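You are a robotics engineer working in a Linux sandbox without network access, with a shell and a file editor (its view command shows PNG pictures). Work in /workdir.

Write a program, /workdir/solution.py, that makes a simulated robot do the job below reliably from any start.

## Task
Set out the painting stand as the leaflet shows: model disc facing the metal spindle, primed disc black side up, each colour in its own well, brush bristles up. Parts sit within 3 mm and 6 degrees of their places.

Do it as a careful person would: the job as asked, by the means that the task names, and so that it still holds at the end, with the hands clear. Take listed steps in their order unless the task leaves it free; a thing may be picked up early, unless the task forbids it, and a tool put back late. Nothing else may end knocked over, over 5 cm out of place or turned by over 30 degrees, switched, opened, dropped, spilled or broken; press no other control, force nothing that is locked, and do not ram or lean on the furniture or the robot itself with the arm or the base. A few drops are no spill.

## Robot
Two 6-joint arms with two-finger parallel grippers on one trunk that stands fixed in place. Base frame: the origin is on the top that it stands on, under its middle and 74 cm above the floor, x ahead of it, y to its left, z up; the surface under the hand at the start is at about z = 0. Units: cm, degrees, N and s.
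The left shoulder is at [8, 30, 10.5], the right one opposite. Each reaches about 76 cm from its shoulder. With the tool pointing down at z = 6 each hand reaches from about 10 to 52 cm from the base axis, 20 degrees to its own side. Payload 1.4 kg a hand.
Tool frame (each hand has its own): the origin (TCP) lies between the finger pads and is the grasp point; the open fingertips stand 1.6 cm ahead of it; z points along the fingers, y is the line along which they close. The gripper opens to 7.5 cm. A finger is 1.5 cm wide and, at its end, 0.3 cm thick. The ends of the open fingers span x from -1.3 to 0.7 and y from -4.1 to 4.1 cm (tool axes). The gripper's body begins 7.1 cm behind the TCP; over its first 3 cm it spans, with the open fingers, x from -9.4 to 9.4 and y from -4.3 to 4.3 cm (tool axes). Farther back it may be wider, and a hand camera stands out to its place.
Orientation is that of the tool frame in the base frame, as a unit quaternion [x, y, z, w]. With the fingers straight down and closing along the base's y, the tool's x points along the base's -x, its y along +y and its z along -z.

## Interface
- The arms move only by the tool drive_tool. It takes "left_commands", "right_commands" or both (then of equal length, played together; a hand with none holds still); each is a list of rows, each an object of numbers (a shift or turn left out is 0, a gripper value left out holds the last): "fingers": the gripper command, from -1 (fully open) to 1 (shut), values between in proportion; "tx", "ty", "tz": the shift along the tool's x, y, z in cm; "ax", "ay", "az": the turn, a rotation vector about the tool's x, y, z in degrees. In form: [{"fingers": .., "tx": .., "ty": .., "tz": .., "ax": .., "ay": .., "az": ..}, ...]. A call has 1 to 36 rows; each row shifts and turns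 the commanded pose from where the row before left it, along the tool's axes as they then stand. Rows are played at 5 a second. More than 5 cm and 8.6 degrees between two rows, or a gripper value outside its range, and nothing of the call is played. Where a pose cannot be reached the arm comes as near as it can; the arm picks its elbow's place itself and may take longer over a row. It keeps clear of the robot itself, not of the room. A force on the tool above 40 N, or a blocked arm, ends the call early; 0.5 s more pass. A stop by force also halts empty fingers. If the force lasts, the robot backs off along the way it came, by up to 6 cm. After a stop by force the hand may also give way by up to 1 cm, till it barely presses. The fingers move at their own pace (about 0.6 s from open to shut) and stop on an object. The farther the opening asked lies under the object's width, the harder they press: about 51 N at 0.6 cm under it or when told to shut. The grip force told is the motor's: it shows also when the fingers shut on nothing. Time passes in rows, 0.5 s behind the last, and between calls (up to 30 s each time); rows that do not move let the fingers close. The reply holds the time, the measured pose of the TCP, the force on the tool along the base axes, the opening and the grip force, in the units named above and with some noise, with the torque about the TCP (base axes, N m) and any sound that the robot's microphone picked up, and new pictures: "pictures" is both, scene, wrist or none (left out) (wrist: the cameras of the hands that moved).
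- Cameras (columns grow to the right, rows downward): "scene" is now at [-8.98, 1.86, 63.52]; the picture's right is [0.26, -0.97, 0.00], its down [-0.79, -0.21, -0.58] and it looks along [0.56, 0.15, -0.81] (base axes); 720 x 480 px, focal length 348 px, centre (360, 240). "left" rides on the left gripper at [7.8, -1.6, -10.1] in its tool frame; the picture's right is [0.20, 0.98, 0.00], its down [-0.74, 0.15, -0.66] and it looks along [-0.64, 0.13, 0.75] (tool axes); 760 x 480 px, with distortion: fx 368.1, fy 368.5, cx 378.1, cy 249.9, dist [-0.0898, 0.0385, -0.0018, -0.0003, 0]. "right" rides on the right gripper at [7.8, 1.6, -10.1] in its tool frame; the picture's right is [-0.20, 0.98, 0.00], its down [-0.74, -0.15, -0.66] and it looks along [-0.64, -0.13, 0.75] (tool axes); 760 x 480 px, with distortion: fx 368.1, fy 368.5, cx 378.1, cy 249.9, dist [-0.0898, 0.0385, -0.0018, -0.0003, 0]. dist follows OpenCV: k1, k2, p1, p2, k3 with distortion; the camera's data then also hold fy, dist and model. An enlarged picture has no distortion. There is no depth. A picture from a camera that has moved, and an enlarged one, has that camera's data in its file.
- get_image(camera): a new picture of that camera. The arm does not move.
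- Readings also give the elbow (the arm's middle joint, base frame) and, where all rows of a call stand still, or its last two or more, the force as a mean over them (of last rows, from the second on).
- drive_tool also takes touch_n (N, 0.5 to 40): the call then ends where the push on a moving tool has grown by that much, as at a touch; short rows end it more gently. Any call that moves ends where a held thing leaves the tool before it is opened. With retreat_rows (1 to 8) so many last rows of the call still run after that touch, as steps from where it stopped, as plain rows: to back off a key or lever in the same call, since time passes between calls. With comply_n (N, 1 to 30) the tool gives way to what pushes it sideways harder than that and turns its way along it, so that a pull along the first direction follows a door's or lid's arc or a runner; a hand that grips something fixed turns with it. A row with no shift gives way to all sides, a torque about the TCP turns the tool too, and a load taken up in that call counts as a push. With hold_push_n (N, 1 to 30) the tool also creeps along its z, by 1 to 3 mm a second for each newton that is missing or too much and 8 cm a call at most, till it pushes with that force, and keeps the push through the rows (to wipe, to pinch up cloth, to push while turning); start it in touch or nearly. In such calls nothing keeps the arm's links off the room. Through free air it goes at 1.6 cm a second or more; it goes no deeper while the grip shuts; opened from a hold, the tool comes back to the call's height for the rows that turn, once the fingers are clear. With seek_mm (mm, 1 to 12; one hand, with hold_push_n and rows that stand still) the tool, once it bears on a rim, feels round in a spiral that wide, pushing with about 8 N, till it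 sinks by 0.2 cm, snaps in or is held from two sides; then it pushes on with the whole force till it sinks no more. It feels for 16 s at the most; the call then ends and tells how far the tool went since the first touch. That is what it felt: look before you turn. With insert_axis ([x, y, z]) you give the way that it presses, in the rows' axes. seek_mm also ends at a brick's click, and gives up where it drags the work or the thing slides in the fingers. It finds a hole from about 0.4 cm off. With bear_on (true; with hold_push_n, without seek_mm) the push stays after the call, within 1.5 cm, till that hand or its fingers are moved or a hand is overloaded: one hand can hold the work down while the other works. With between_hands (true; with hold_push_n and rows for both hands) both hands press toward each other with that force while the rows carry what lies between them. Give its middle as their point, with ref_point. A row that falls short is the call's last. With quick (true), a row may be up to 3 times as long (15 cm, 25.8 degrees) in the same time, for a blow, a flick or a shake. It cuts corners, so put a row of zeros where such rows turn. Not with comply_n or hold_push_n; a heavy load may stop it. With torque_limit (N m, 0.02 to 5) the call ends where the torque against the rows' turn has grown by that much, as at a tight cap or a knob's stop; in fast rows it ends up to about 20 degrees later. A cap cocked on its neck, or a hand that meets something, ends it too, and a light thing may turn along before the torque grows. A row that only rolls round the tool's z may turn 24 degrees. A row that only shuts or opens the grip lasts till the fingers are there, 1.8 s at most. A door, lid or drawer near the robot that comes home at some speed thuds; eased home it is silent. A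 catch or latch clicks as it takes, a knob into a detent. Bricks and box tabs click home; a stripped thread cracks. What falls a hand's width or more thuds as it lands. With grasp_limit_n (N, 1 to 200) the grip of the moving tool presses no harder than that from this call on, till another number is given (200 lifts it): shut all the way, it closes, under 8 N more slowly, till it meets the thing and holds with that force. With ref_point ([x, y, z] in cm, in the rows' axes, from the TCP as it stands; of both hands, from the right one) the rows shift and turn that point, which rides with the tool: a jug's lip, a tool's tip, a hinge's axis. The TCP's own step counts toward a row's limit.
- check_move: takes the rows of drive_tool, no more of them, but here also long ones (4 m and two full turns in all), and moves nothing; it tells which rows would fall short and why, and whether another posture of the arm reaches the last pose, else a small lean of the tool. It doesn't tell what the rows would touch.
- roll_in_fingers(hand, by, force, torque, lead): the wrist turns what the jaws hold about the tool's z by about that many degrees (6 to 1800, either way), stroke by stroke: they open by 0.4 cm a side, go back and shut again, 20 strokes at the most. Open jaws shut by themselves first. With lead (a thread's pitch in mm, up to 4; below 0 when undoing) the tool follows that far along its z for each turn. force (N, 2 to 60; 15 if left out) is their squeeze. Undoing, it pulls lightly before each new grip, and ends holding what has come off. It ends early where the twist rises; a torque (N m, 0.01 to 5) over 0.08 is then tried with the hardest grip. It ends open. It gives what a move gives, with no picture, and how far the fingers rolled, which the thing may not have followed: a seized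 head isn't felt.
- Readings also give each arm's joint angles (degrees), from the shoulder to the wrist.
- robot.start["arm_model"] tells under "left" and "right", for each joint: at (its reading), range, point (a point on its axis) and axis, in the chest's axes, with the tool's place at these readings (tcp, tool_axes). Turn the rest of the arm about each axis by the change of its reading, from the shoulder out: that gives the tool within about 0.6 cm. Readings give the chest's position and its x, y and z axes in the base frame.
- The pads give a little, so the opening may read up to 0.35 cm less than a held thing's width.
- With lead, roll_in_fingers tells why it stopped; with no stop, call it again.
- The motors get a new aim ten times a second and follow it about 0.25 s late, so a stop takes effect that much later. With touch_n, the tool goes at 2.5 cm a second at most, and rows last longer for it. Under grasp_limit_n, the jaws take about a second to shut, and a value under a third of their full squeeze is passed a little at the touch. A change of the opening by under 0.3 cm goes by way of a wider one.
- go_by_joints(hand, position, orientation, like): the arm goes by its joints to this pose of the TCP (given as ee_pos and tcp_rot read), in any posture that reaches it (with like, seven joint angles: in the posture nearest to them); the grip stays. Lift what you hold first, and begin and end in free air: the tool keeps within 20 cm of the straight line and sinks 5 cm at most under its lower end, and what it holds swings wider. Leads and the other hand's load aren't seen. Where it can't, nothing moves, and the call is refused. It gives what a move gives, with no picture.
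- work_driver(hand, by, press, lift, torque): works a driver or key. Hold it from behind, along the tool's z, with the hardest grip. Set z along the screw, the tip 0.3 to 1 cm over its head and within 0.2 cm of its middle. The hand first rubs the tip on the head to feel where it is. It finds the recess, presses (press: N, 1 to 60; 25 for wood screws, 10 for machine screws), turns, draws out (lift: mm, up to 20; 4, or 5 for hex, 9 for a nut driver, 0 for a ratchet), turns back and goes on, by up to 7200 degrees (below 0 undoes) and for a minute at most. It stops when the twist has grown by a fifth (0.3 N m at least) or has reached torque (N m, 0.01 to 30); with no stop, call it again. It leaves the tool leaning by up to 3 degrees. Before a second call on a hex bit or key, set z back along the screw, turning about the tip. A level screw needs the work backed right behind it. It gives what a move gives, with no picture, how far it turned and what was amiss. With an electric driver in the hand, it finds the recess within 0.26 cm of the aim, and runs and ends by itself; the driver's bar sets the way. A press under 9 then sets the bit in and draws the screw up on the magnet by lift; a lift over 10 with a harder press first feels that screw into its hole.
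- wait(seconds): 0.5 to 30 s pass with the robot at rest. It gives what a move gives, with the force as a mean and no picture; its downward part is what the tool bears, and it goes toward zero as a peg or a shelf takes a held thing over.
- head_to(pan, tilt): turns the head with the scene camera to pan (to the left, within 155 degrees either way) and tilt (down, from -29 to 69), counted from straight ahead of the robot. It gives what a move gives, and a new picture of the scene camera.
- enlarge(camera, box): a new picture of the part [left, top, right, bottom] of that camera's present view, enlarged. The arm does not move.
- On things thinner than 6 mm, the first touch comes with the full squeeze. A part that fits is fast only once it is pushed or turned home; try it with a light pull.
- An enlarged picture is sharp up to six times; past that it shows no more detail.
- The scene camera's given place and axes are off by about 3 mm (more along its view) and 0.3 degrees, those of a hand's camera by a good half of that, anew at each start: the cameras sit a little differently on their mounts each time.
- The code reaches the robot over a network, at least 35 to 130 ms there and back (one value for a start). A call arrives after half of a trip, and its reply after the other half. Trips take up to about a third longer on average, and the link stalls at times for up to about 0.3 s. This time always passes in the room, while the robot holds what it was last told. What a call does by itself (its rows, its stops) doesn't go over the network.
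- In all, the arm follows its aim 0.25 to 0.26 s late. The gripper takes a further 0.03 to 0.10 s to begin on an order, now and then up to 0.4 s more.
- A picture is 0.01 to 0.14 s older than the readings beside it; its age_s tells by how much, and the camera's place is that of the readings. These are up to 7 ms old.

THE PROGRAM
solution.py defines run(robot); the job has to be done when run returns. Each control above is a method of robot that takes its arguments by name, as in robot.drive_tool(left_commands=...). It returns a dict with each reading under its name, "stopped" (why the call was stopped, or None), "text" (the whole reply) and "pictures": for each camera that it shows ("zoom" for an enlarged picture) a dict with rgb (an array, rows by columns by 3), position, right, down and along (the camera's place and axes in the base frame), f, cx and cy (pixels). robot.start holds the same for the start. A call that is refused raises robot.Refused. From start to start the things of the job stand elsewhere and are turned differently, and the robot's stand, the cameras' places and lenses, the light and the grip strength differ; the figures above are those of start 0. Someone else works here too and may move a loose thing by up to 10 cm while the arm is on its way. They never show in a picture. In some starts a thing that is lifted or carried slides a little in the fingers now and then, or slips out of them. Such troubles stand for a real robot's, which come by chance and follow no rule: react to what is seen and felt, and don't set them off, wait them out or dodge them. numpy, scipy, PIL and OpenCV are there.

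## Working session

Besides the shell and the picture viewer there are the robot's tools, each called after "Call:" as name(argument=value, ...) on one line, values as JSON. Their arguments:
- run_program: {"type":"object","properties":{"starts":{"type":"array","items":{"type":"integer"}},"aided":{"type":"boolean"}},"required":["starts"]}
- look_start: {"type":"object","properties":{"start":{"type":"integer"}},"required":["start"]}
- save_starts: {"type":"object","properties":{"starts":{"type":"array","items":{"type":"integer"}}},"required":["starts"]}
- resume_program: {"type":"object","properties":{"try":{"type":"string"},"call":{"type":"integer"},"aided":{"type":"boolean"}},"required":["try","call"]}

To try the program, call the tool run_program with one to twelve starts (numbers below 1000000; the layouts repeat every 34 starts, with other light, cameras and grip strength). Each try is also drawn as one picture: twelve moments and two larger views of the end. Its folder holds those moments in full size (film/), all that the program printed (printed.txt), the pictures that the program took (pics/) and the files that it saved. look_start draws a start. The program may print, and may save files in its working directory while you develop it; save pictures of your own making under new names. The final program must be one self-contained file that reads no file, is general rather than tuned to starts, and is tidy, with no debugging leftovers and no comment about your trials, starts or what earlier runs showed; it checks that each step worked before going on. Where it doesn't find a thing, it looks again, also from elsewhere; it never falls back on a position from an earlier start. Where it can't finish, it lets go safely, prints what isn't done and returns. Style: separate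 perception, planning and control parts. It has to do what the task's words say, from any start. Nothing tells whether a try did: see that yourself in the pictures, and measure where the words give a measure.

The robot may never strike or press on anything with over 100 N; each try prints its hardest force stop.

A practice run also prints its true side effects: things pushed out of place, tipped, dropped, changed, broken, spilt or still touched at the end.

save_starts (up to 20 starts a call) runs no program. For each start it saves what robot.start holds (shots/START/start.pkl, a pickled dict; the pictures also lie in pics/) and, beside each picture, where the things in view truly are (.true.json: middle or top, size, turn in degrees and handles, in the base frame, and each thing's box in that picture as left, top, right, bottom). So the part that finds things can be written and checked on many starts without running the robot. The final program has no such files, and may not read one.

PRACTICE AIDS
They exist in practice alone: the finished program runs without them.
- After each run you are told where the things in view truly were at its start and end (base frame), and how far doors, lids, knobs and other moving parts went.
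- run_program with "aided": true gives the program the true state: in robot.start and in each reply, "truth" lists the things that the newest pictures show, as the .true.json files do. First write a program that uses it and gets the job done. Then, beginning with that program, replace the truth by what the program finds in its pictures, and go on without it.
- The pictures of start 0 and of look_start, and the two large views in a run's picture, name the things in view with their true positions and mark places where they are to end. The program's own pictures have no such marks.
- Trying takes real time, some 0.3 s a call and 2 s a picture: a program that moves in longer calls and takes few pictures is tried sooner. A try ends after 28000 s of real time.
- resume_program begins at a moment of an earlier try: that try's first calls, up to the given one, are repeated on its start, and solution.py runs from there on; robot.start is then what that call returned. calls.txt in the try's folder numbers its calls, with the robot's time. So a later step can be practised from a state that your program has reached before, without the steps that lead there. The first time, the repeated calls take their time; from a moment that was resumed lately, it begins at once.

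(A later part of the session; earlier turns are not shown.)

```bash
cd /workdir && cat src/f_planning.py
```

```text
# ======================================================================================
# Planning
# ======================================================================================
# A hold is the tool's pose in a part's axes. A stop is a hand with a hold on the part at a pose;
# where the other hand takes the part over there, it names that hand's hold as its partner.

Stop = namedtuple('Stop', 'cost hand pose hold partner', defaults=[None] * 4)
NO_WAY = Stop(np.inf)
OTHER_HAND = {'left': 'right', 'right': 'left'}
SPINS = turn(Z, np.arange(24) * 15 * DEG)
JOINT_LEVERS = np.array([40, 40, 35, 22, 18, 10])
TRAVEL_MARGIN = 1.3
BERTH = 1.0  # The robot itself stops an arm about this far from its other links.
PARKED = np.array([0, -35, 105, 20, 0, 0]) * DEG
SHUNNED = 6.0  # So far an arm keeps from a posture at which it was stopped before.
SET_DOWN_COST, HAND_OVER_COST, CROWDING_COST, BALKED_COST, ASKEW_COST = 3.0, 5.0, 12.0, 15.0, 30.0


def axial_holds(tilts, heights, short=0.0):
    return [(shift(z=height) @ turn(Y, np.pi - tilt * DEG) @ shift(z=-short), min(abs(tilt), 60) ** 2 / 1600)
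            for tilt in tilts for height in heights]


def rim_holds(radius):
    return [(shift(radius) @ turn(Z, slant * DEG) @ turn(Y, -np.pi / 2) @ turn(Z, side * np.pi / 2), slant ** 2 / 2000)
            for slant in range(-45, 46, 15) for side in (1, -1)]


def tip_holds(tilts, heights):
    """Holds with the very ends of the fingers, for a thin rod that lies on the table."""
    return [(hold, 1.0) for tilt in tilts
            for hold, _ in axial_holds([tilt], heights, 1.42 + 0.32 * abs(np.tan((tilt - 90) * DEG)))]


def pinch_holds():
    """Holds on a disc that lies flat, on either side: one fingertip in its hole and one at its rim."""
    return [(side @ shift(0, 3.28, -1.78) @ turn(Z, way), 0.0) for side in (SAME, END_OVER_END) for way in (0, np.pi)]


def spun(*free_steps):
    """Ways to sit that differ by a spin, of which only some match the leaflet."""
    return [(spin, ASKEW_COST * (step not in free_steps)) for step, spin in enumerate(SPINS)]


# Holds and ways to sit, each with a cost; the width between the fingers and their opening round
# it; how deep the part sits in its place, how high it is lifted, how far the open hand backs off;
# how far its middle is above its foot, its weight in N, and how far the fingertips go on to touch the table.
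Handling = namedtuple('Handling', 'holds sittings width opening depth lift back_off foot weight sink', defaults=[0.0])
ANY_SPIN = spun(*range(len(SPINS)))
JAR_HANDLING = Handling(
    axial_holds(range(-30, 51, 10), [1.25]) + axial_holds((-105, -90, -75, -60, 55, 65, 75, 90, 105), (-1.1, 0.9), 0.4),
    ANY_SPIN, 2 * JAR_RADIUS, 5.7, STAND_TOP - WELL_FLOOR, 5.5, 5.5, JAR_HALF, 0.75)
HANDLING = {
    MODEL_DISC: Handling(rim_holds(4.3), spun(0), 0.12, 3.2, 1.7, 3.2, 3.8, DISC_RADIUS, 0.15),
    PRIMED_DISC: Handling(
        rim_holds(4.85),
        ANY_SPIN + [(shift(z=0.2) @ way @ turn(X, 4 * DEG) @ spin, 1.0) for way in SPINS[::3] for spin in SPINS],
        0.12, 3.2, 1.25, 3.2, 3.6, 0.0, 0.15),
    'brush': Handling([(hold, 0.0) for hold, _ in axial_holds([*range(-120, -29, 15), *range(30, 121, 15)], (-3, 0, 2.5))],
                      spun(0, 12), 0.85, 3.6, 2.2, 3.6, 4.5, BRUSH_HALF, 0.08),
    **dict.fromkeys(WELLS, JAR_HANDLING)}
# How a part is taken that has fallen so that none of its usual holds is free.
FALLEN = {
    **{disc: HANDLING[disc]._replace(holds=pinch_holds(), sittings=[], width=5.44, opening=6.25, sink=0.5)
       for disc in (MODEL_DISC, PRIMED_DISC)},
    'brush': HANDLING['brush']._replace(holds=tip_holds((-120, -90, -60, 45, 60, 90, 120), (-3, 0, 2.5)), sink=0.4),
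    **dict.fromkeys(WELLS, JAR_HANDLING._replace(holds=axial_holds(range(150, 231, 20), [-1.4])))}


def cheapest(stops):
    return min(stops, key=lambda stop: stop.cost, default=NO_WAY)


def strain(joints):
    """A cost for postures near the joints' limits; beyond them it is infinite."""
    room = joint_room(joints)
    return np.where(room.min(-1) > 0, np.exp(-np.abs(room) / (12 * DEG)).sum(-1), np.inf)


def random_postures(count):
    return np.random.default_rng(0).uniform(JOINT_LOW, JOINT_HIGH, (count, 6))


def joint_distances(joints, others):
    """Roughly how far the arm moves between each posture of a stack and each of the others."""
    return norm((joints[..., None, :] - np.reshape(others, (-1, 6))) * JOINT_LEVERS)


class Space:
    """What one arm, with its fingers so far open and with a load, has to keep clear of."""

    def __init__(self, arm, room, obstacles, other_arm, opening, load=None):
        self.model, self.balked = arm.calibration, arm.balked
        self.room, self.obstacles, self.other_arm = room, obstacles, other_arm
        self.hand = Balls.join([hand_body(arm.hand, opening)] + ([load] if load else []))

    def body(self, joints):
        frames = self.model.links(joints)
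        return Balls.join([arm_body(frames), self.hand.at(frames[3])])

    def gaps(self, joints):
        """For a stack of postures: each sphere's distance from things and from the arms, and the least it needs."""
        body = self.body(joints)
        shoulder, upper, hand = 3, len(UPPER_BODY.radii) + 5, len(self.hand.radii)
        centres, radii = body.centres[:, shoulder:], body.radii[shoulder:]
        things = np.min([-self.room.distance(centres)] + [thing.distance(centres) for thing in self.obstacles], 0)
        arms = self.other_arm.distance(centres)
        own = Balls(body.centres[:, :upper], body.radii[:upper] - BERTH / 2).distance(centres[:, -hand:])
        arms[:, -hand:] = np.minimum(arms[:, -hand:], own)
        return things - radii - 100 * ~steerable(joints)[:, None], arms - radii, 0.15 + 0.25 * np.minimum(radii, 2)

    def slacks(self, joints):
        batches = (self.gaps(batch) for batch in np.array_split(joints, len(joints) // 100 + 1))
        return np.vstack([np.minimum(things, arms - BERTH) - needs for things, arms, needs in batches])

    def slack(self, joints):
        return self.slacks(joints).min(-1)

    def tightness(self, joints):
        """A cost for coming close to things or to the arms; too close, it is infinite."""
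        things, arms, needs = self.gaps(joints)
        ratio, crowding = (things / needs).min(-1), np.maximum(BERTH + needs - arms, 0).max(-1)
        return np.where((ratio > 1) & (arms.min(-1) > 0), 3 / np.maximum(ratio, 1) + CROWDING_COST * crowding, np.inf)

    def path(self, start, goal, margin=TRAVEL_MARGIN):
        """Postures that lead to the goal, from a lazily checked roadmap, or None. The margin tapers at the ends."""
        ends, rng = np.array([start, goal]), np.random.default_rng(len(self.balked))
        at_ends = np.minimum(self.slacks(ends) - 0.15, 0)
        shunned = np.minimum(joint_distances(ends, self.balked).min(0) - 0.1, SHUNNED)

        def clear(joints):
            least = np.minimum(margin, (at_ends + 0.15 * joint_distances(joints, ends)[..., None]).min(1))
            return (self.slacks(joints) > least).all(1) & (joint_distances(joints, self.balked) > shunned).all(1)

        for count in (0, 120, 400):
            share = np.clip(rng.uniform(-0.2, 1.2, (count, 1)), 0, 1)
            nodes = start + share * (goal - start) + rng.normal(size=(count, 6)) * rng.uniform(2, 18, (count, 1)) / JOINT_LEVERS
            nodes = np.vstack([ends, np.clip(nodes, JOINT_LOW, JOINT_HIGH)])
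            nodes = nodes[clear(nodes)]
            lengths, checked = norm((nodes[:, None] - nodes) * JOINT_LEVERS) + 2, set()
            for _ in range(4 * count + 2):
                onward = dijkstra(lengths, indices=1, return_predecessors=True)[1]
                route = [0]
                while route[-1] > 1 or len(route) == 1:
                    route.append(onward[route[-1]])
                if route[-1] < 0:
                    break
                a, b = next((leg for leg in zip(route, route[1:]) if leg not in checked), (None, None))
                if a is None:
                    return nodes[route]
                checked.add((a, b))
                if not clear(np.linspace(nodes[a], nodes[b], int(lengths[a, b] / 1.2) + 2)).all():
                    lengths[a, b] = lengths[b, a] = 0
        return None


def lookouts(space, target, margin):
    """Postures from which the hand's camera has a good view of a place, the nearest first."""
    joints = random_postures(150000)
    joints = joints[joint_room(joints).min(1) > 4 * DEG]
    cameras = space.model.links(joints)[3] @ space.model.mount
    sight = (inv(cameras) @ target)[:, :3, 3]
    good = (unit(sight) @ unit(np.array([0, -0.3, 1])) > 0.92) & (cameras[:, Z, 3] > 0.55 * norm(sight))
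    joints, far = joints[good], norm(sight[good])
    free = space.slack(joints) > margin
    return joints[free][np.argsort(far[free])]


def peephole(space, spot):
    """A posture from which the hand's camera sees a spot and what is round it, or None."""
    for joints in lookouts(space, shift(*spot), 3.5):
        eye = (space.model.links(joints)[3] @ space.model.mount)[:3, 3]
        if norm(eye - spot) > 24 and not any(solid.hides(eye, spot[None], -0.5)[0] for solid in space.obstacles):
            return joints
    return None


def lowest_posture(space, shape, hold):
    """The posture that brings a held part lowest onto a free spot of the table."""
    tools = space.model.links(random_postures(150000))[3]
    tools = tools[(np.abs(tools[:, :3, 3] - (28, 0, 5)) < (14, 24, 8)).all(1)]
    part = shape.balls.at(tools @ inv(hold))
    tools[:, Z, 3] -= (part.centres[..., Z] - part.radii).min(1) - 0.4
    joints = space.model.joints_for(tools)
    return joints[np.argmin((tools @ inv(hold))[:, Z, 3] + 0.1 * strain(joints) - 100 * np.minimum(space.slack(joints), 0))]


def most_telling(calibration, postures):
    slopes = calibration.camera_slopes(postures)[1]
    return np.linalg.slogdet(slopes @ calibration.cov @ np.swapaxes(slopes, 1, 2) + 2 * calibration.PLAY)[1].argmax()


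class Router:
    """Finds how one part gets to its place: directly, by way of the table, or from hand to hand."""

    def __init__(self, world, arms, name, handling, avoid):
        """The handling is that of the first hand. Tool poses like those to avoid cost more."""
        self.world, self.name, self.shape, self.handling, self.avoid = world, name, SHAPES[name], handling, avoid
        self.spaces = {hand: Space(arm, world.room, world.obstacles([name]), arms[OTHER_HAND[hand]].body(PARKED),
                                   handling.opening) for hand, arm in arms.items()}
        self.holds = [(hold, cost) for hold, cost in handling.holds
                      if all(palm_body(hand).at(hold).gap(self.shape.balls) > 0.3 for hand in SIDES)]
        self.onward = self if handling is HANDLING[name] else Router(world, arms, name, HANDLING[name], avoid)
        self.known_finishes = {}

    def costs(self, hand, poses, holds):
        """What it costs to take or to put the part, for stacks of its poses or of holds."""
        space, tools, back = self.spaces[hand], poses @ holds, self.handling.back_off
        stages = [tools, tools @ shift(z=-back / 2), tools @ shift(z=-back), shift(z=self.handling.lift) @ tools]
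        postures = space.model.joints_for(np.array(stages))
        costs, tightness = strain(postures).max(0), np.zeros(len(tools))
        for joints in postures:
            left = np.isfinite(costs + tightness)
            if left.any():
                tightness[left] = np.maximum(tightness[left], space.tightness(joints[left]))
        looking_up = 1 + (tools @ space.model.mount)[:, Z, Z]
        costs += BALKED_COST * (joint_distances(postures, space.balked) < SHUNNED).any(0).sum(-1)
        return costs + tightness + 0.7 * looking_up + sum(2 * close(tool, tools, 2, 30) for tool in self.avoid)

    def takes(self, pose, any_spin):
        """The ways to take the part, the cheapest first; where its spin doesn't matter, one for each hold."""
        holds = np.array([SPINS @ hold for hold, _ in self.holds])
        stops = []
        for hand in SIDES:
            table = self.costs(hand, pose, holds.reshape(-1, 4, 4)).reshape(len(holds), -1)
            for row, costs, (_, extra) in zip(holds, table, self.holds):
                stops += [Stop(costs[i] + extra, hand, pose, row[i])
                          for i in np.argsort(costs)[:1 if any_spin else None] if np.isfinite(costs[i])]
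        return sorted(stops, key=lambda stop: stop.cost)

    def put(self, hand, hold, options):
        if not options:
            return NO_WAY
        poses, extras = (np.array(column) for column in zip(*options))
        costs = self.costs(hand, poses, hold) + extras
        return Stop(costs.min(), hand, poses[costs.argmin()], hold)

    def finish(self, hand, hold):
        key = hand, *np.round(hold[Z] if self.spins_freely else hold.ravel(), 3)
        if key not in self.known_finishes or self.shape is DISC:
            goal = self.world.goal(self.name)
            self.known_finishes[key] = self.put(hand, hold, [(goal @ way, cost) for way, cost in self.handling.sittings])
        return self.known_finishes[key]

    def direct(self, stops):
        """Of these ways to take the part, the best from which the same hand puts it in its place."""
        return cheapest(stop._replace(cost=stop.cost + self.finish(stop.hand, stop.hold).cost) for stop in stops)

    @cached_property
    def spins_freely(self):
        return max((cost for _, cost in self.handling.sittings), default=np.inf) < ASKEW_COST

    @cached_property
    def resting_places(self):
        """Free places where a jar can be stood, each with the cost of going on from there."""
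        spots = TABLE_GRID[::3, ::3].reshape(-1, 3)
        spots = spots[(np.abs(spots[:, X] - 28) < 20) & (self.world.room.distance(spots + 30 * UP) < -20)]
        spots[:, Z] = [self.world.floor_at(spot) for spot in spots]
        room = np.min([solid.distance(spots + 4.5 * UP) for solid in self.world.obstacles([self.name])], 0)
        order = np.argsort(norm(spots - (24, 0, 0)) - 4 * np.minimum(room, 7))
        places = []
        for spot in spots[order][room[order] > 4.4]:
            level = all(self.world.floor_at(point) == spot[Z] <= BOARD_TOP for point in spot + ring(3, 0, 2)[0])
            if len(places) < 14 and level and all(norm(spot - pose[:3, 3]) > 6 for pose, _ in places):
                pose = shift(*spot + JAR_HALF * UP)
                places.append((pose, SET_DOWN_COST + self.onward.direct(self.onward.takes(pose, True)).cost))
        return [(pose @ spin, cost) for pose, cost in places if np.isfinite(cost) for spin in SPINS]

    def one_handed(self, hand, hold, limit=np.inf):
        direct = self.finish(hand, hold)
        if self.name not in WELLS or min(direct.cost, limit) < SET_DOWN_COST + 4:
            return direct
        return cheapest([direct, self.put(hand, hold, self.resting_places)])

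    @cached_property
    def meetings(self):
        """For each hand: postures between the arms, and the holds with which it could go on."""
        joints, result = random_postures(60000), {}
        for hand, space in self.spaces.items():
            tools = space.model.links(joints)[3]
            near = np.flatnonzero((np.abs(tools[:, :3, 3] - (30, 0, 24)) < (18, 16, 10)).all(1))
            near = near[space.slack(joints[near]) > 2]
            onward = []
            for hold, extra in self.holds:
                costs = [self.one_handed(hand, spin @ hold).cost for spin in SPINS[:1 if self.spins_freely else None]]
                onward += [(spin @ hold, extra + cost) for spin, cost in zip(SPINS, np.resize(costs, len(SPINS)))]
            result[hand] = joints[near], tools[near], *(np.array(column) for column in zip(*onward))
        return result

    def hand_over(self, hand, hold):
        giver, taker = self.spaces[hand], self.onward.spaces[OTHER_HAND[hand]]
        (joints, tools), (holds, onward) = self.meetings[hand][:2], self.onward.meetings[OTHER_HAND[hand]][2:]
        holds, onward = holds[np.isfinite(onward)], onward[np.isfinite(onward)]
        giver_shut = hand_body(hand, self.handling.width).at(hold)
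        taker_shut = hand_body(OTHER_HAND[hand], self.onward.handling.width).at(holds)
        gaps = np.min([[taker.hand.at(holds @ back).gap(giver_shut), taker_shut.gap(giver.hand.at(hold @ back)),
                        taker_shut.gap(giver_shut)] for back in (SAME, shift(z=-3))], (0, 1))
        onward = np.where(gaps > 0.45, onward + 2 / np.maximum(gaps, 0.45), np.inf)
        best = np.argsort(onward)[:min(60, np.isfinite(onward).sum())]
        poses, backed = tools @ inv(hold), shift(z=-self.handling.back_off)
        giving, taking = giver.model.joints_for(tools @ backed), taker.model.joints_for(poses[:, None] @ holds[best])
        costs = (np.maximum(strain(joints), strain(giving)) + 0.04 * poses[:, Z, 3])[:, None] + strain(taking) + onward[best]
        for i, j in zip(*np.unravel_index(np.argsort(costs, None)[:min(400, np.isfinite(costs).sum())], costs.shape)):
            mine = np.array([joints[i], joints[i], giving[i]])
            theirs = np.array([taker.model.joints_for(poses[i] @ holds[best[j]] @ backed), taking[i, j], taking[i, j]])
            part = self.shape.balls.at(poses[i])
            if (np.isfinite(strain(theirs)).all() and min(giver.slack(mine).min(), taker.slack(theirs).min()) > 1.5
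                    and min(part.gap(solid) for solid in giver.obstacles) > 3
                    and arm_body(giver.model.links(mine)).gap(taker.body(theirs)).min() > 2.5
                    and arm_body(taker.model.links(theirs)).gap(giver.body(mine)).min() > 2.5):
                return Stop(HAND_OVER_COST + costs[i, j], hand, poses[i], hold, holds[best[j]])
        return NO_WAY

    def next_stop(self, hand, hold, limit=np.inf):
        """Where a hand that holds the part takes it. Ways that cannot beat the limit are not looked for."""
        alone = self.one_handed(hand, hold, limit)
        if min(alone.cost, limit) < HAND_OVER_COST + 5:
            return alone
        return cheapest([alone, self.hand_over(hand, hold)])

    def first_stop(self):
        """How the part is best picked up."""
        stops = self.takes(self.world.poses[self.name], self.spins_freely)
        best = self.direct(stops)
        for rank, stop in enumerate(stops[:60]):
            if rank < 8 or best.cost > ASKEW_COST:
                onward = self.next_stop(stop.hand, stop.hold, best.cost - stop.cost)
                best = cheapest([best, stop._replace(cost=stop.cost + onward.cost)])
        return best
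```

```bash
cd /workdir && cat src/g_control.py src/h_job.py
```

```text
# ======================================================================================
# Control
# ======================================================================================

ROW_KEYS = ('tx', 'ty', 'tz', 'ax', 'ay', 'az')
ROWS_PER_CALL = 36
MOST_TRIM = 0.6 * DEG


class Setback(Exception):
    """A step did not work out. The job looks again and goes on from what it finds."""


class Balk(Setback):
    """An arm was stopped, or did not get to where it was sent."""


class DeadEnd(Setback):
    """Trying again would not help, as things stand."""


class Arm:
    """One arm: its readings, what it holds, and its moves. Tool poses are true ones, in the world's axes."""

    def __init__(self, robot, hand):
        self.robot, self.hand = robot, hand
        self.joints = self.width = self.part = self.hold = self.handling = None
        self.balked = []
        self.read(robot.start)
        self.command = tool_pose(hand, self.joints)
        self.calibration = Calibration(hand, inv(self.command) @ camera_pose(robot.start['pictures'][hand]))
        # Near the present posture, the trim makes up for where the joints come to rest, and the drift
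        # for what the calibration misses.
        self.trim, self.drift = np.zeros(6), SAME

    def read(self, reply):
        pose = shift(*reply[f'{self.hand}_ee_pos'])
        pose[:3, :3] = Rotation.from_quat(reply[f'{self.hand}_tcp_rot']).as_matrix()
        self.joints, self.width = joints_for(self.hand, pose), reply[f'{self.hand}_width']

    @property
    def tool(self):
        return self.drift @ self.calibration.links(self.joints)[3]

    @property
    def part_pose(self):
        return self.tool @ inv(self.hold)

    def body(self, joints=None):
        """The arm as it stands, or in another posture."""
        frames = self.calibration.links(self.joints if joints is None else joints)
        return Balls.join([arm_body(frames), hand_body(self.hand, self.width).at(self.drift @ frames[3])])

    def load(self):
        """The solids of the part in the fingers."""
        return [solid.at(self.part_pose) for solid in SHAPES[self.part].solids] if self.part else []

    def joints_for(self, tool):
        return self.calibration.joints_for(inv(self.drift) @ tool)

    def send(self, rows, command, posture, tolerance):
        """Plays rows that end at the command, and checks that the arm has come about to the posture."""
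        try:
            reply = self.robot.drive_tool(**{f'{self.hand}_commands': rows})
        except self.robot.Refused as refusal:
            raise Balk(f'a move was refused: {refusal}') from refusal
        self.read(reply)
        self.command = command
        cut_short = reply['stopped'] or 'out of reach' in reply['text']
        arrived = close(tool_pose(self.hand, posture), tool_pose(self.hand, self.joints), 0.6 if cut_short else tolerance, 7)
        if cut_short or not arrived:
            self.hold_still(reply)
        if self.part and (self.width < self.handling.width - 0.5 or 'left the tool' in reply['text']):
            lost, self.part = self.part, None
            raise Setback(f'the {lost} slipped out of the fingers')
        if reply['stopped'] or not arrived:
            raise Balk(reply['stopped'] or f'the {self.hand} arm fell short')

    def hold_still(self, reply):
        """Commands the measured pose, so that it is known where the next rows start."""
        self.command, self.trim = tool_pose(self.hand, self.joints), np.zeros(6)
        with suppress(self.robot.Refused):
            self.read(self.robot.go_by_joints(
                hand=self.hand, position=self.command[:3, 3].tolist(), like=reply[f'{self.hand}_joint angles'],
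                orientation=Rotation.from_matrix(self.command[:3, :3]).as_quat().tolist()))

    def play(self, postures, tolerance=2.5):
        """Goes through the postures, one in each row, leading the joints by their friction and their sag."""
        lead = JOINT_TRAIL * np.tanh(np.diff([self.joints, *postures], axis=0) / (0.04 * DEG)) + self.trim
        lead -= sag(self.hand, postures, self.handling.weight if self.part else 0)
        poses = tool_pose(self.hand, np.clip(postures + lead, JOINT_LOW - 1.4 * DEG, JOINT_HIGH + 1.4 * DEG))
        for chunk in np.array_split(range(len(poses)), np.ceil(len(poses) / ROWS_PER_CALL)):
            steps = between(np.array([self.command, *poses[chunk[:-1]]]), poses[chunk]) / np.repeat([1, DEG], 3)
            try:
                self.send([dict(zip(ROW_KEYS, step)) for step in steps.tolist()], poses[chunk[-1]], postures[chunk[-1]], tolerance)
            except Balk:
                self.balked.append(postures[:self.reached(postures) + 2][-1])
                raise

    def reached(self, postures):
        return joint_distances(self.joints, postures).argmin()

    def follow(self, path):
        """Goes through the postures of a path, starting and ending gently. Where it is stopped, it backs off."""
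        self.trim, self.drift = np.zeros(6), SAME
        fine = np.vstack([np.linspace(a, b, 300) for a, b in zip([self.joints, *path], path)])
        poses = tool_pose(self.hand, fine)
        distances, angles = apart(poses[:-1], poses[1:])
        swings = np.abs(np.diff(fine, axis=0)).max(1)
        progress = np.r_[0, np.cumsum(np.max([distances / (2.0 if self.part else 3.5), angles / (7 * DEG), swings / (8 * DEG)], 0))]
        paces = np.r_[0.3, 0.6, np.ones(int(progress[-1])), 0.5, 0.2, 0]
        marks = np.cumsum(paces) / paces.sum() * progress[-1]
        postures = np.transpose([np.interp(marks, progress, joint) for joint in fine.T])
        try:
            self.play(postures, 1.2)
        except Balk:
            self.play(postures[self.reached(postures)::-1][:6])
            raise

    def glide(self, tool, pace=1.0):
        """Moves the tool along a straight line, by at most the pace in each row."""
        step = between(self.tool, tool)
        count = int(max(norm(step[:3]), norm(step[3:]) / (3 * DEG)) / pace) + 1
        self.play(self.joints_for(self.tool @ twist(np.linspace(step / count, step, count))))

    def settle(self, tool, tolerance, pace=1.0, point=SAME):
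        """Glides there, and trims until a point that rides on the tool is within the tolerance."""
        for _ in range(4):
            self.glide(tool, pace)
            miss = apart(self.tool @ point, tool @ point)[0]
            if miss < tolerance:
                return
            self.trim = np.clip(self.trim + (self.joints_for(tool) - self.joints) / 2, -MOST_TRIM, MOST_TRIM)
        if miss > 0.5:
            raise Setback(f'the {self.hand} hand does not get to its aim')

    def fingers_to(self, opening):
        self.send([{'fingers': 1 - 2 * opening / FULL_OPENING}] * 2, self.command, self.joints, 2.5)

    def release(self):
        """Takes the strain off the joints, so that the hand doesn't spring, and opens the fingers."""
        self.part, self.trim = None, np.zeros(6)
        self.glide(self.tool)
        self.fingers_to(self.handling.opening)
# ======================================================================================
# The job
# ======================================================================================

RAISED = np.array([0, -10, 90, 70, 0, 0]) * DEG
# Other ways to look for a missing thing: the left arm's posture (the right one's mirrors it) and the head's pan.
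OTHER_LOOKS = [((-35, 0, 75, 40, 0, 0), 0), ((0, 0, 75, 60, 0, 0), -25), ((0, -35, 105, 20, 0, 0), 25)]
MIRROR = {'left': np.ones(6), 'right': np.array([-1, 1, 1, 1, -1, -1])}
FIXED = spread(0.005, 0.01)
# How far a part may have slid between the pads: not at all, a little or far, each with its credit.
SLIDES = [(spread((cm, 0.03, cm), (0.5, degrees, 0.5)), credit)
          for cm, degrees, credit in ((0.1, 0.6, 1.0), (0.4, 5, 0.88), (1.4, 17, 0.8))]
CALIBRATION_VIEWS, STEPS_PER_PART, ROUNDS, STRAIGHTENINGS = 7, 24, 3, 6
# Where a part is aimed, from the middle of its place, after so many misses.
AIMS = np.vstack([np.zeros((2, 3)), ring(0.17, 0, 1)[0][[0, 6, 3, 9]], ring(0.3, 0, 1)[0][1::2]])
LEANERS = ('brush', MODEL_DISC)


class Job:
    def __init__(self, robot):
        self.robot, self.world = robot, World()
        self.arms = {hand: Arm(robot, hand) for hand in SIDES}
        self.surveyor = Surveyor(robot, self.world, self.arms.values())
        self.misses, self.avoid = Counter(), []

    # ---- Moving about

    def space(self, arm):
        other = self.arms[OTHER_HAND[arm.hand]]
        load = SHAPES[arm.part].balls.at(inv(arm.hold)) if arm.part else None
        return Space(arm, self.world.room, self.world.obstacles() + other.load(), other.body(), arm.width, load)

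    def router(self, name, handling):
        return Router(self.world, self.arms, name, handling, self.avoid)

    def travel(self, arm, joints, margin=TRAVEL_MARGIN):
        if np.abs(joints - arm.joints).max() > 1.5 * DEG:
            paths = (self.space(arm).path(arm.joints, joints, room) for room in (margin, 0.3))
            path = next((path for path in paths if path is not None), None)
            if path is None:
                arm.balked.append(joints)
                raise Setback(f'the {arm.hand} arm has no free path')
            arm.follow(path[1:])

    def park(self):
        for arm in sorted(self.arms.values(), key=lambda arm: arm.part is not None):
            self.travel(arm, PARKED)

    # ---- Looking

    def look_around(self, wanted):
        """Surveys the table; while a wanted thing is missing, also from elsewhere. Tells whether all are found."""
        self.park()
        missing = self.surveyor.survey()
        for posture, aside in OTHER_LOOKS:
            if set(missing) & set(wanted):
                missing = self.look_past_arms(missing, posture, aside)
        for spot in self.surveyor.blind_spots():
            sought = [name for name in PARTS if name in wanted and name not in self.world.poses]
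            if sought and all(arm.calibration.sightings for arm in self.arms.values()):
                self.look_by_hand(sought, spot)
        self.park()
        return all(name in self.world.poses for name in wanted)

    def look_past_arms(self, names, posture, aside):
        pan, tilt = self.robot.start['head pan, tilt']
        for arm in self.arms.values() if self.world.room else ():
            joints = np.array(posture) * DEG * MIRROR[arm.hand]
            if self.space(arm).slack(joints[None])[0] > 3:
                self.travel(arm, joints, 3)
        if aside:
            self.robot.head_to(pan=pan + aside, tilt=tilt)
        missing = self.surveyor.survey(names)
        if aside:
            self.robot.head_to(pan=pan, tilt=tilt)
            self.surveyor.take_overview()
        return missing

    def look_by_hand(self, names, spot):
        for arm in self.arms.values():
            posture = peephole(self.space(arm), spot)
            if posture is not None and not self.world.poses.keys() >= set(names):
                self.travel(arm, posture, 3)
                self.surveyor.search(self.hand_view(arm), names)
                self.travel(arm, PARKED, 2)

    def hand_view(self, arm):
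        picture = self.robot.get_image(camera=arm.hand)['pictures'][arm.hand]
        arm.drift = SAME
        return View(picture, *arm.calibration.camera(arm.joints), [each.body() for each in self.arms.values()])

    def take_bearings(self, arm, view):
        """Finds the hand's true pose from its view of the stand. Tells whether the stand shows where it should."""
        stand, solids = self.world.poses['stand'], self.world.solids(['stand']) + arm.load()
        sighting = locate(view, STAND, [stand], FIXED, solids)
        if sighting.quality < 0.65 or sighting.shown < 0.1:
            return False
        unbiased = view.from_pose(sighting.camera, spread(2, 5))
        alone = refine(unbiased, STAND, stand, FIXED, inv(sighting.camera) @ stand, solids)
        arm.calibration.learn(arm.joints, alone.camera, alone.camera_cov)
        arm.drift = sighting.camera @ inv(arm.calibration.camera(arm.joints)[0])
        return True

    def calibrate(self, arm):
        postures = lookouts(self.space(arm), self.world.poses['stand'], 3.5)[:80]
        while len(arm.calibration.sightings) < CALIBRATION_VIEWS:
            if not len(postures) or 'stand' not in self.world.poses:
                raise Setback(f'the {arm.hand} hand does not see the stand')
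            best = most_telling(arm.calibration, postures)
            with suppress(Setback):
                self.travel(arm, postures[best], 3)
                if not self.take_bearings(arm, self.hand_view(arm)):
                    self.look_around(['stand'])
            postures = np.delete(postures, best, 0)
        self.travel(arm, PARKED, 2)

    def stand_is_there(self):
        stand = self.world.poses['stand']
        solids = self.world.solids(['stand']) + [solid for arm in self.arms.values() for solid in arm.load()]
        sighting = locate(self.surveyor.close_up('stand', [stand]), STAND, [stand], FIXED, solids)
        return sighting.quality > 0.6 or sighting.shown < 0.1

    def measure_hold(self, arm, hand_view):
        """Finds how the part sits in the fingers, with the head's camera and the hand's."""
        name, shape, tool, solids = arm.part, SHAPES[arm.part], arm.tool, self.world.solids()
        hand_view = hand_view.from_pose(tool @ arm.calibration.mount, spread(0.07, 0.15))
        head_view = self.surveyor.close_up(name, [arm.part_pose])
        head_view = head_view.from_pose(head_view.pose, spread_at(spread(0.08, 0.2), inv(tool) @ head_view.pose))
        findings = []
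        for (slide, credit), views in product(SLIDES, permutations((hand_view, head_view))):
            pose, cov, drift, score = arm.part_pose, spread_at(slide, inv(arm.hold)), arm.drift, 0
            for view in views:
                sighting = locate(view, shape, [pose], cov, solids)
                if sighting.quality > 0.62 and sighting.shown > 0.15:
                    pose, cov = sighting.pose, sighting.cov + spread(0.02, 0.1)
                    unslid = view.visible_edges(shape, inv(view.pose) @ arm.part_pose, solids)[2]
                    score += (sighting.quality - 0.5) * min(sighting.shown, unslid) * credit
                    if view is head_view:
                        drift = view.pose @ inv(sighting.camera) @ drift
            findings.append((score, pose, drift))
        score, pose, drift = max(findings, key=lambda finding: finding[0])
        if not score and shape is DISC:
            self.lay_aside(arm)
            raise Setback(f'the {name} does not show in the fingers')
        arm.hold, arm.drift = inv(pose @ turn(Z, between(pose, arm.part_pose)[5])) @ tool, drift

    def in_place(self, name, cm=0.3, degrees=6):
        if name not in self.world.poses or 'stand' not in self.world.poses:
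            return False
        offset = inv(self.world.goal(name)) @ self.world.poses[name]
        return norm(offset[:3, 3]) < cm and offset[Z, Z] > np.cos(degrees * DEG)

    def seated(self, name):
        """Whether the part is in its seat, even if it leans there."""
        return self.in_place(name, 0.8, 8) if name in LEANERS else self.in_place(name)

    # ---- Handling

    def grip(self, arm, name, handling, pose, cov, hold):
        """Goes to the part, finds it anew from close by, and shuts the fingers on it."""
        arm.handling, backed = handling, shift(z=-handling.back_off)
        self.surveyor.doubt(name)
        arm.fingers_to(handling.opening)
        self.travel(arm, arm.calibration.joints_for(pose @ hold @ backed))
        self.avoid.append(pose @ hold)
        view = self.hand_view(arm)
        sighting = locate(view, SHAPES[name], [pose], cov + spread(0.12, 0.2), self.world.solids([name]))
        if not believable(sighting, name):
            raise Setback(f'the {name} is not where it was')
        pose, arm.drift = sighting.pose, sighting.camera @ inv(view.pose)
        try:
            arm.glide(pose @ hold @ backed @ shift(z=1))
            if handling.sink:
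                arm.settle(pose @ hold @ shift(z=-0.4), 0.1)
                arm.glide(shift(z=-handling.sink) @ pose @ hold, 0.2)
            else:
                arm.settle(pose @ hold, 0.15)
            arm.fingers_to(0)
            if not -0.4 < arm.width - handling.width < 0.3:
                raise Setback(f'the fingers missed the {name}')
        except Setback:
            self.let_go(arm)
            raise
        self.avoid.pop()
        # The pads square the part up, so only the errors in their plane stay.
        arm.part, arm.hold = name, hold @ twist(between(pose @ hold, arm.tool) * (1, 0, 1, 0, 1, 0))
        self.world.poses.pop(name, None)

    @staticmethod
    def let_go(arm):
        arm.release()
        arm.glide(arm.tool @ shift(z=-arm.handling.back_off))

    def pick_up(self, name):
        for handling in (HANDLING[name], FALLEN[name]):
            stop = self.router(name, handling).first_stop()
            if stop.cost < np.inf:
                self.grip(self.arms[stop.hand], name, handling, stop.pose, 4 * self.surveyor.covs[name], stop.hold)
                self.lift(self.arms[stop.hand])
                return
        raise DeadEnd(f'no hand can bring the {name} to its place')

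    def lift(self, arm):
        """Lifts the part clear of where it was, or else puts it back."""
        pose, tool = arm.part_pose, arm.tool
        with suppress(Balk):
            arm.glide(shift(z=arm.handling.lift) @ tool)
        if (arm.tool - tool)[Z, 3] < min(arm.handling.lift, 3.6) - 0.8:
            self.avoid.append(tool)
            self.touch_down(arm, pose)
            raise Setback(f'the {arm.hand} hand cannot rise from there')

    def hand_over(self, giver, stop):
        name, taker = giver.part, self.arms[OTHER_HAND[giver.hand]]
        self.travel(giver, giver.calibration.joints_for(stop.pose @ stop.hold))
        self.measure_hold(giver, self.hand_view(giver))
        if close(inv(giver.hold), inv(stop.hold), 0.5, 4):
            self.grip(taker, name, HANDLING[name], giver.part_pose, spread(0.1, (1, 1, 0)), stop.partner)
            self.let_go(giver)

    def put_down(self, arm, stop):
        at_goal = apart(stop.pose, self.world.goal(arm.part))[0] < 1
        self.travel(arm, arm.calibration.joints_for(shift(z=arm.handling.lift) @ stop.pose @ stop.hold))
        view = self.hand_view(arm)
        if not self.take_bearings(arm, view) and at_goal and not self.stand_is_there():
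            self.world.miss(['stand'])
            raise Setback('the stand is not where it was')
        self.measure_hold(arm, view)
        if close(inv(arm.hold), inv(stop.hold), 0.5, 4):
            try:
                if at_goal:
                    self.thread(arm, stop.pose)
                self.touch_down(arm, stop.pose)
            except Setback:
                if arm.part:
                    arm.glide(shift(z=arm.handling.lift) @ stop.pose @ arm.hold)
                raise

    def thread(self, arm, pose):
        """Starts the part into its place. The soft joints tell whether it has gone in or rests on a rim."""
        name, handling = arm.part, arm.handling
        mouth = shift(*AIMS[self.misses[name] % len(AIMS)] + handling.depth * UP) @ pose @ arm.hold
        foot = inv(pose @ arm.hold) @ shift(z=-handling.foot) @ pose
        arm.glide(shift(z=1) @ mouth)
        arm.settle(shift(z=0.35) @ mouth, 0.1, 0.4, foot)
        arm.glide(shift(z=-1.05) @ mouth, 0.3)
        if (arm.tool @ foot - mouth @ foot)[Z, 3] > -0.6:
            self.misses[name] += 1
            raise Setback(f'the {name} met something on its way down')

    def touch_down(self, arm, pose):
        """Lowers the part the last bit, until it bears on its seat, and lets go."""
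        arm.settle(shift(z=0.25) @ pose @ arm.hold, 0.1 if arm.part in LEANERS else 0.3, 0.4)
        for depth in (0.2, 0.45, 0.8):
            aim = shift(z=-depth) @ pose @ arm.hold
            arm.glide(aim, 0.2)
            if (arm.tool - aim)[Z, 3] > 0.13:
                break
        self.world.put(arm.part, arm.part_pose)
        self.let_go(arm)

    def straighten(self, name):
        """Sets a part upright that leans in its seat."""
        stop = cheapest(self.router(name, HANDLING[name]).takes(self.world.poses[name], False))
        if stop.cost == np.inf:
            raise DeadEnd(f'no hand gets at the {name}')
        self.grip(self.arms[stop.hand], name, HANDLING[name], stop.pose, 4 * self.surveyor.covs[name], stop.hold)
        self.touch_down(self.arms[stop.hand], self.world.goal(name))

    def carry_on(self, arm):
        """Brings the held part to its next stop."""
        self.travel(self.arms[OTHER_HAND[arm.hand]], PARKED)
        stop = self.router(arm.part, arm.handling).next_stop(arm.hand, arm.hold)
        if stop.cost == np.inf:
            self.lay_aside(arm)
        elif stop.partner is None:
            self.put_down(arm, stop)
        else:
            self.hand_over(arm, stop)

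    def lay_aside(self, arm):
        self.travel(arm, lowest_posture(self.space(arm), SHAPES[arm.part], arm.hold))
        self.touch_down(arm, shift(z=-0.4) @ arm.part_pose)

    # ---- The whole

    def prepare(self):
        for arm in self.arms.values():
            kept = arm.joints * (1, 0, 0, 0, 0, 1)
            arm.follow([RAISED + kept, PARKED + kept, PARKED])
        if not self.look_around(['stand', 'leaflet']):
            raise DeadEnd('the stand or its leaflet is nowhere to be seen')
        self.world.fence_in()
        self.look_around(SHAPES)
        self.world.fence_in()
        for arm in self.arms.values():
            self.calibrate(arm)

    def step_toward_place(self, name):
        """Takes the next step with a part. Tells whether it is seen in its seat."""
        carrier = next((arm for arm in self.arms.values() if arm.part), None)
        if carrier and 'stand' in self.world.poses:
            self.carry_on(carrier)
        elif not self.look_around(['stand'] if carrier else ['stand', name]):
            raise DeadEnd(f'the stand or the {name} is nowhere to be seen')
        elif not carrier and not self.seated(name):
            self.pick_up(name)
        else:
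            return not carrier
        return False

    def bring(self, name):
        for _ in range(STEPS_PER_PART):
            try:
                if self.step_toward_place(name):
                    return
            except Setback as setback:
                print(f'Setback: {setback}')
                if isinstance(setback, DeadEnd):
                    break
                if isinstance(setback, Balk):
                    self.surveyor.survey()
        self.clear_hands()

    def tidy_up(self):
        """Checks every part afresh, and straightens those that lean."""
        for turns_left in reversed(range(STRAIGHTENINGS + 1)):
            with suppress(Setback):
                self.surveyor.doubt(*LEANERS)
                self.look_around(['stand'])
                leaning = [name for name in LEANERS if self.seated(name) and not self.in_place(name, 0.22)]
                if not leaning or not turns_left:
                    return
                self.straighten(leaning[0])

    def set_out(self):
        for _ in range(ROUNDS):
            for name in PARTS:
                if not self.seated(name):
                    self.bring(name)
            self.tidy_up()
            if all(self.seated(name) for name in PARTS):
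                return

    def clear_hands(self):
        for arm in self.arms.values() if self.world.room else ():
            with suppress(Setback):
                if arm.part:
                    self.lay_aside(arm)
                self.travel(arm, PARKED)


def run(robot):
    job = Job(robot)
    try:
        job.prepare()
        job.set_out()
    except Setback as setback:
        print(f'Stopped: {setback}')
    job.clear_hands()
    undone = [name for name in PARTS if not job.in_place(name)]
    print('Not in place: ' + ', '.join(undone) if undone else 'The stand is set out.')
```

```bash
cd /workdir && cat tail.py build.py locs.py ed.py ev.py a15.py t5.py; ls runs
```

```text
import time as _t, pickle as _pk, traceback as _tb
np.set_printoptions(precision=2,suppress=True,linewidth=200)
_print=print
def print(*a,**k):
    if k or not str(a[0]).startswith('Setback'): _print(*a,**k)
_S=dict(n=0,t=0,depth=0,k=0,truth={},now={},t0=_t.time(),im={}); _F=open('log.txt','w')
_N={'painting stand':'stand','model flower disc':MODEL_DISC,'primed black disc':PRIMED_DISC,'blue flat brush':'brush',**{c+' paint jar':c for c in WELLS}}
def _log(*a): print(f"{_S['n']:3d} {_S['t']:4.0f}"+' '*_S['depth'],' '.join(' '.join(map(str,a)).split()).replace('[ ','[').replace(' ]',']'),file=_F,flush=True)
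class _Robot:
    def __init__(s,r): s.r=r; s.start=r.start; s.Refused=r.Refused
    def __getattr__(s,m):
        def f(**k):
            try: r=getattr(s.r,m)(**k)
            except s.Refused as e: _log('REPLY refused',m,e); raise
            _S['n']+=1; _S['t']=r.get('t',_S['t']); _S['last']=r
            x=[l for l in r.get('text','').split('\n') if not l.startswith(('left_','right_','chest','head','truth','t:','left joints','right joints'))]
            if x and m in('drive_tool','go_by_joints'): _log('REPLY',m,x)
            for t in r.get('truth') or []:
                n=_N.get(t['name'],t['name']); o=_S['truth'].get(n); c=_S['now'][n]=np.r_[t['centre'],t['tilt']/20]
                _S.setdefault('yaw',{})[n]=t['yaw']; held=any(a.part==n for a in _S['job'].arms.values())
                if o is not None and norm(o-c)>.15 and not held: _log('truth',n,t['centre'],t['yaw'],t['tilt'])
                if o is None or norm(o-c)>.15: _S['truth'][n]=c
            return r
        return f
def _err(a):
    w=_S['job'].world.poses
    if a.part in _S['now'] and 'stand' in w: return ['TRUE-est',_S['now'][a.part][:3]-a.part_pose[:3,3]-(_S['now']['stand'][:3]-w['stand'][:3,3])*[1,1,0],'tilt %.0f/%.0f'%(_S['now'][a.part][3]*20,np.arccos(a.part_pose[2,2])/DEG)]
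    return []
def _wrap(cls,name,before=None,after=None):
    o=getattr(cls,name)
    def f(*a,**k):
        if before: _log(name,*before(*a,**k))
        _S['depth']+=1
        try: r=o(*a,**k)
        except Setback as e:
            if not hasattr(e,'told'): e.told=1; _log('SETBACK',e)
            raise
        finally: _S['depth']-=1
        if after: _log(name,'->',*after(r,*a,**k))
        return r
    setattr(cls,name,f)
def _tw(a,b): return between(a,b)/np.repeat([1,DEG],3)
def _stop(r,*a,**k): return [f'{r.cost:.1f}',r.hand,'' if r.pose is None else r.pose[:3,3],'handover'*(r.partner is not None)]
def _snap(s):
    _pk.dump(('snap',_S['n'],dict(poses=s.world.poses,missed=s.world.missed,room=vars(s.world.room),avoid=s.avoid,arms={h:{**{k:v for k,v in vars(a).items() if k not in('robot','calibration','handling')},'fallen':a.part and a.handling is FALLEN[a.part],'cal':vars(a.calibration)} for h,a in s.arms.items()})),_L); return ''
_wrap(Job,'step_toward_place'); _wrap(Job,'travel'); _wrap(Job,'prepare',lambda s:[_S.update(job=s) or ''])
_wrap(Job,'pick_up',lambda s,n:[n,f"======== real {_t.time()-_S['t0']:.0f}",_snap(s)]); _wrap(Job,'calibrate',None,lambda r,s,a:[a.hand,(a.calibration.values/a.calibration.SIZES).round(1)])
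_wrap(Job,'straighten',lambda s,n:[n,'========',_snap(s)]); _wrap(Job,'carry_on',lambda s,a:[_snap(s)]); _wrap(Job,'lay_aside',lambda s,a:[])
_wrap(Job,'grip',lambda s,a,*b:[a.hand],lambda r,s,a,*b:['width',a.width]); _wrap(Job,'put_down',lambda s,a,b:_stop(b)); _wrap(Job,'hand_over',lambda s,a,b:_stop(b))
_wrap(Job,'measure_hold',lambda s,a,*b:[_S.update(h=a.hold) or '',a.width],lambda r,s,a,*b:['slid',_tw(SAME,inv(a.hold)@_S['h']),'drift',(a.tool-inv(a.drift)@a.tool)[:3,3]]+_err(a))
_wrap(Router,'first_stop',None,_stop); _wrap(Surveyor,'survey',None,lambda r,s,*a,**k:['missing',r])
_wrap(Surveyor,'find',None,lambda r,s,n,*a:[n]+([s.world.poses[n][:3,3],s.world.poses[n][:3,2]]+(['off',(inv(s.world.goal(n))@s.world.poses[n])[:3,3]] if n in PARTS and 'stand' in s.world.poses and apart(s.world.goal(n),s.world.poses[n])[0]<3 else []) if n in s.world.poses else [None]))
_wrap(Arm,'follow',None,lambda r,a,p:[a.hand,len(p),np.degrees(a.joints).round().astype(int),'lag',(tool_pose(a.hand,a.joints)-tool_pose(a.hand,p[-1]))[:3,3],a.width])
_wrap(Arm,'glide',None,lambda r,a,t,*b:[t[:3,3],'err',(a.tool-t)[:3,3],f'{apart(a.tool,t)[1]/DEG:.1f}',a.width]+_err(a)); _wrap(Arm,'release',lambda a:[]); _wrap(Job,'look_by_hand',lambda s,n,p:[n,p])
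_oloc=locate
def locate(view,shape,seeds,cov,solids=()):
    r=_oloc(view,shape,seeds,cov,solids); n=[k for k,v in SHAPES.items() if v is shape][0]; _S['k']+=1
    _log(f"loc{_S['k']} {dict(blue='jar').get(n,n).split()[-1]} {'hand' if view.distortion is not None else 'head'} q {r.quality:.2f} sh {r.shown:.2f} obj %.2f %.1f cam %.2f %.1f"%tuple(np.r_[apart(seeds[0],r.pose),apart(view.pose,r.camera)]/[1,DEG,1,DEG]))
    key=hash(view.rgb[::7,::7].tobytes())
    if key not in _S['im']: _S['im'][key]=1; _pk.dump(('im',key,cv2.imencode('.jpg',view.rgb[:,:,::-1],[1,93,cv2.IMWRITE_JPEG_SAMPLING_FACTOR,cv2.IMWRITE_JPEG_SAMPLING_FACTOR_444])[1]),_L)
    _pk.dump(('loc',_S['k'],dict(im=key,pic=dict(f=view.focal[0],fy=view.focal[1],cx=view.centre[0]+.5,cy=view.centre[1]+.5,dist=view.distortion),pose=view.pose,cov=view.cov,cover=[vars(b) for b in view.cover],seeds=np.array(seeds),prior=cov,solids=[vars(b) for b in solids],shape=n,result=tuple(r))),_L); _L.flush()
    return r
_L=open('locs.pkl','wb'); _orun=run
def run(robot):
    try: _orun(_Robot(robot))
    except Exception: _log('CRASH',_tb.format_exc()); raise
    if 'stand' in _S['now']:
        T=inv(shift(*_S['now']['stand'][:2])@turn(Z,_S['yaw']['stand']*DEG))
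        _log('FINAL',*[f"{n[:3]} {norm(carry(T,_S['now'][n][None,:3])[0]-PARTS[n][1][:3,3]):.2f}/{_S['now'][n][3]*20:.0f}" for n in PARTS if n in _S['now']],'spin',_S['yaw'].get('brush',0)-_S['yaw']['stand'])
    _log('END real',round(_t.time()-_S['t0']),'cpu',round(_t.process_time()))
"""build.py [tail.py ...] -> solution.py (src parts + optional dev tails); also writes lib.py (parts only)."""
import glob,sys
src='\n\n'.join(open(f).read() for f in sorted(glob.glob('/workdir/src/*.py')))
open('/workdir/lib.py','w').write(src)
if sys.argv[1:]!=['lib']: open('/workdir/solution.py','w').write(src+''.join('\n\n'+open(f).read() for f in sys.argv[1:]))
"""locs.py RUNDIR k k k -> v/m.png with the overlays of these locate calls; load(), case(), snap() for replays"""
from dev import *
def load(d):
    f=open(sorted(glob.glob(f'/workdir/runs/*{d if "start" in str(d) else "start"+str(d)}/locs.pkl'))[-1],'rb'); L={}
    try:
        while True: e=pickle.load(f); L[e[:2]]=e[2]
    except Exception: return L
def case(L,k):
    e=L['loc',k]; v=View(dict(e['pic'],rgb=cv2.imdecode(L['im',e['im']],1)[:,:,::-1].copy()),e['pose'],e['cov'],[Balls(**b) for b in e['cover']])
    return (v,SHAPES[e['shape']],e['seeds'],e['prior'],[Solid(**b) for b in e['solids']]),Sighting(*e['result'])
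def snap(L,n):
    e=L['snap',n]; W=World(); W.poses=e['poses']; W.missed=e.get('missed',{}); W.room=Solid(**e['room']); arms={}
    for h,d in e['arms'].items():
        a=arms[h]=Arm.__new__(Arm); a.__dict__.update({'balked':[],'handling':d['part'] and (FALLEN if d.get('fallen') else HANDLING)[d['part']],**d}); a.calibration=Calibration.__new__(Calibration); a.calibration.__dict__.update(d['cal'])
    return W,arms,e['avoid']
if __name__=='__main__':
    ims=[]; L=load(sys.argv[1])
    for k in sys.argv[2:]:
        if k[0]=='s': L=load(k[1:]); continue
        a,r=case(L,int(k)); ims.append(cv2.putText(show(a[0],a[1],r,a[4]),f'{k} {r.quality:.2f}',(5,25),0,.9,(255,0,0),2))
    mont(ims,'/workdir/v/m.png',min(len(ims),2 if len(ims)<5 else 3),.8 if len(ims)<5 else .65)
def ed(f,*pairs):
    import glob; f=glob.glob(f'/workdir/src/{f}_*.py')[0] if len(f)==1 else f; s=open(f).read()
    for a,b in zip(pairs[::2],pairs[1::2]):
        if '<...>' in a:
            p,q=a.split('<...>'); i=s.index(p); j=s.index(q,i+len(p)); s=s[:i]+b+s[j:]
        else:
            assert a in s,a; s=s.replace(a,b)
    open(f,'w').write(s)
"""ev.py RUN [STARTS]: events of each try"""
import sys,glob,re
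for d in sorted(glob.glob(f'/workdir/runs/{sys.argv[1]}_start*'),key=lambda d:int(re.findall(r'start(\d+)',d)[0])):
    st=d.split('start')[-1]
    if sys.argv[2:] and st not in sys.argv[2:]: continue
    try: L=open(d+'/log.txt').read().split('\n')
    except OSError: continue
    out=[]; cur=''
    for l in L:
        w=l.split()
        if len(w)<3: continue
        t=' '.join(w[2:])
        if w[2] in('pick_up','straighten'): out.append(('' if w[2][0]=='p' else 'STR-')+w[3][:3])
        elif w[2]=='SETBACK': out.append(f"[{w[0]} "+re.sub(r'the | on its way down| of the fingers','',t[8:])[:50]+']')
        elif w[2]=='truth' and re.match('truth (stand|twin|paint)',t): out.append(f'<{w[0]} {t[6:]}>')
        elif w[2] in('hand_over','lay_aside','look_by_hand'): out.append(w[2][:4].upper())
        elif w[2]=='REPLY' and 'reach' in t: out.append(f'(oor{w[0]})')
        elif w[2] in('FINAL','END','CRASH'): out.append('\n    '+t[-400:])
    print(st,' '.join(out))
from locs import *
import resource
def desc(h): return f"tilt {np.degrees(np.arctan2(-h[2,0],-h[2,2])):.0f} h {h[2,3]:.1f}"
for st,name in ((71,'red'),(100,'blue'),(81,'white'),(69,'yellow'),(84,'yellow'),(88,'yellow')):
    L=load(st); n=int([l for l in open(glob.glob(f'runs/013_start{st}/log.txt')[0]) if f'pick_up {name}' in l][-1].split()[0])
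    if ('snap',n) not in L: print(st,'no snap'); continue
    W,arms,av=snap(L,n); R=Router(W,arms,name,HANDLING[name],av); print(st,name,W.poses[name][:3,2:].T.ravel()); t0=time.time()
    for s in R.takes(W.poses[name],True)[:9]:
        b=R.hand_over(s.hand,s.hold); o=R.one_handed(s.hand,s.hold)
        print('  ',s.hand,desc(s.hold),f'take {s.cost:.1f} alone {o.cost:.1f} ho {b.cost:.1f}',b.hand and desc(b.partner)+' gap %.2f'%hand_body('left',5.7).at(b.partner).gap(hand_body('left',4).at(s.hold)))
    print(round(time.time()-t0),resource.getrusage(0).ru_maxrss//1000)
from dev import *
import types
def mount(h):
    d=pickle.load(open('shots/0/start.pkl','rb')); P=shift(*d[h+'_ee_pos']); P[:3,:3]=Rotation.from_quat(d[h+'_tcp_rot']).as_matrix(); return inv(P)@camera_pose(d['pictures'][h])
arms={h:Arm.__new__(Arm) for h in SIDES}
for h,a in arms.items(): a.__dict__.update(hand=h,calibration=Calibration(h,mount(h)),balked=[],width=7.5,drift=SAME,joints=PARKED,part=None)
def layout(st):
    T={}
    for c in ('left','right','scene'): T.update(truths(json.load(open(f'shots/{st}/pics/000_{c}.true.json'))['things']))
    if 'leaflet' not in T: T['leaflet']=shift(59.5,-18.8 if st==32 else -8.,0.)@turn(Z,-82*DEG)@shift(y=-9.55)
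    for n,y in((MODEL_DISC,3.75),(PRIMED_DISC,-3.25)): T[n]=T['holder']@shift(0,y,7.)@turn(X,87*DEG)
    for c in WELLS:
        if .3<T[c][2,2]<.99:
            l=(inv(T['board'])@T[c])[:2,3]; k=abs(l).argmax(); o=T['board'][:3,k]*np.sign(l[k]); T[c]=along(T[c][:3,3],UP+.31*o)
    W=World(); W.poses=T; W.fence_in(); return W
if __name__=='__main__':
  for st in map(int,sys.argv[1:]):
    W=layout(st); out=[]; t0=time.time()
    for n in PARTS:
        R=Router(W,arms,n,HANDLING[n],[]); a=R.first_stop(); s=f'{n[:2]} {a.cost:.0f}'
        if np.isfinite(a.cost):
            b=R.next_stop(a.hand,a.hold); s+=a.hand[0].upper()+('h' if b.partner is not None else 't' if apart(b.pose,W.goal(n))[0]>1 else '')
        out.append(s); W.poses[n]=W.goal(n)
    print(st,' '.join(out),f'{time.time()-t0:.0f}s',flush=True)
002_start1
004_start3
005_start3
005_start37
005_start71
006_start3
007_start35
007_start40
007_start47
007_start48
007_start52
007_start54
007_start55
007_start59
007_start60
007_start66
008_start0
008_start23
009_start4
010_start0
010_start2
010_start23
010_start4
011_start4
012_start37
012_start40
012_start47
012_start50
012_start54
012_start55
012_start58
012_start66
013_start100
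013_start69
013_start71
013_start73
013_start74
013_start75
013_start81
013_start82
013_start84
013_start88
013_start89
013_start92
```

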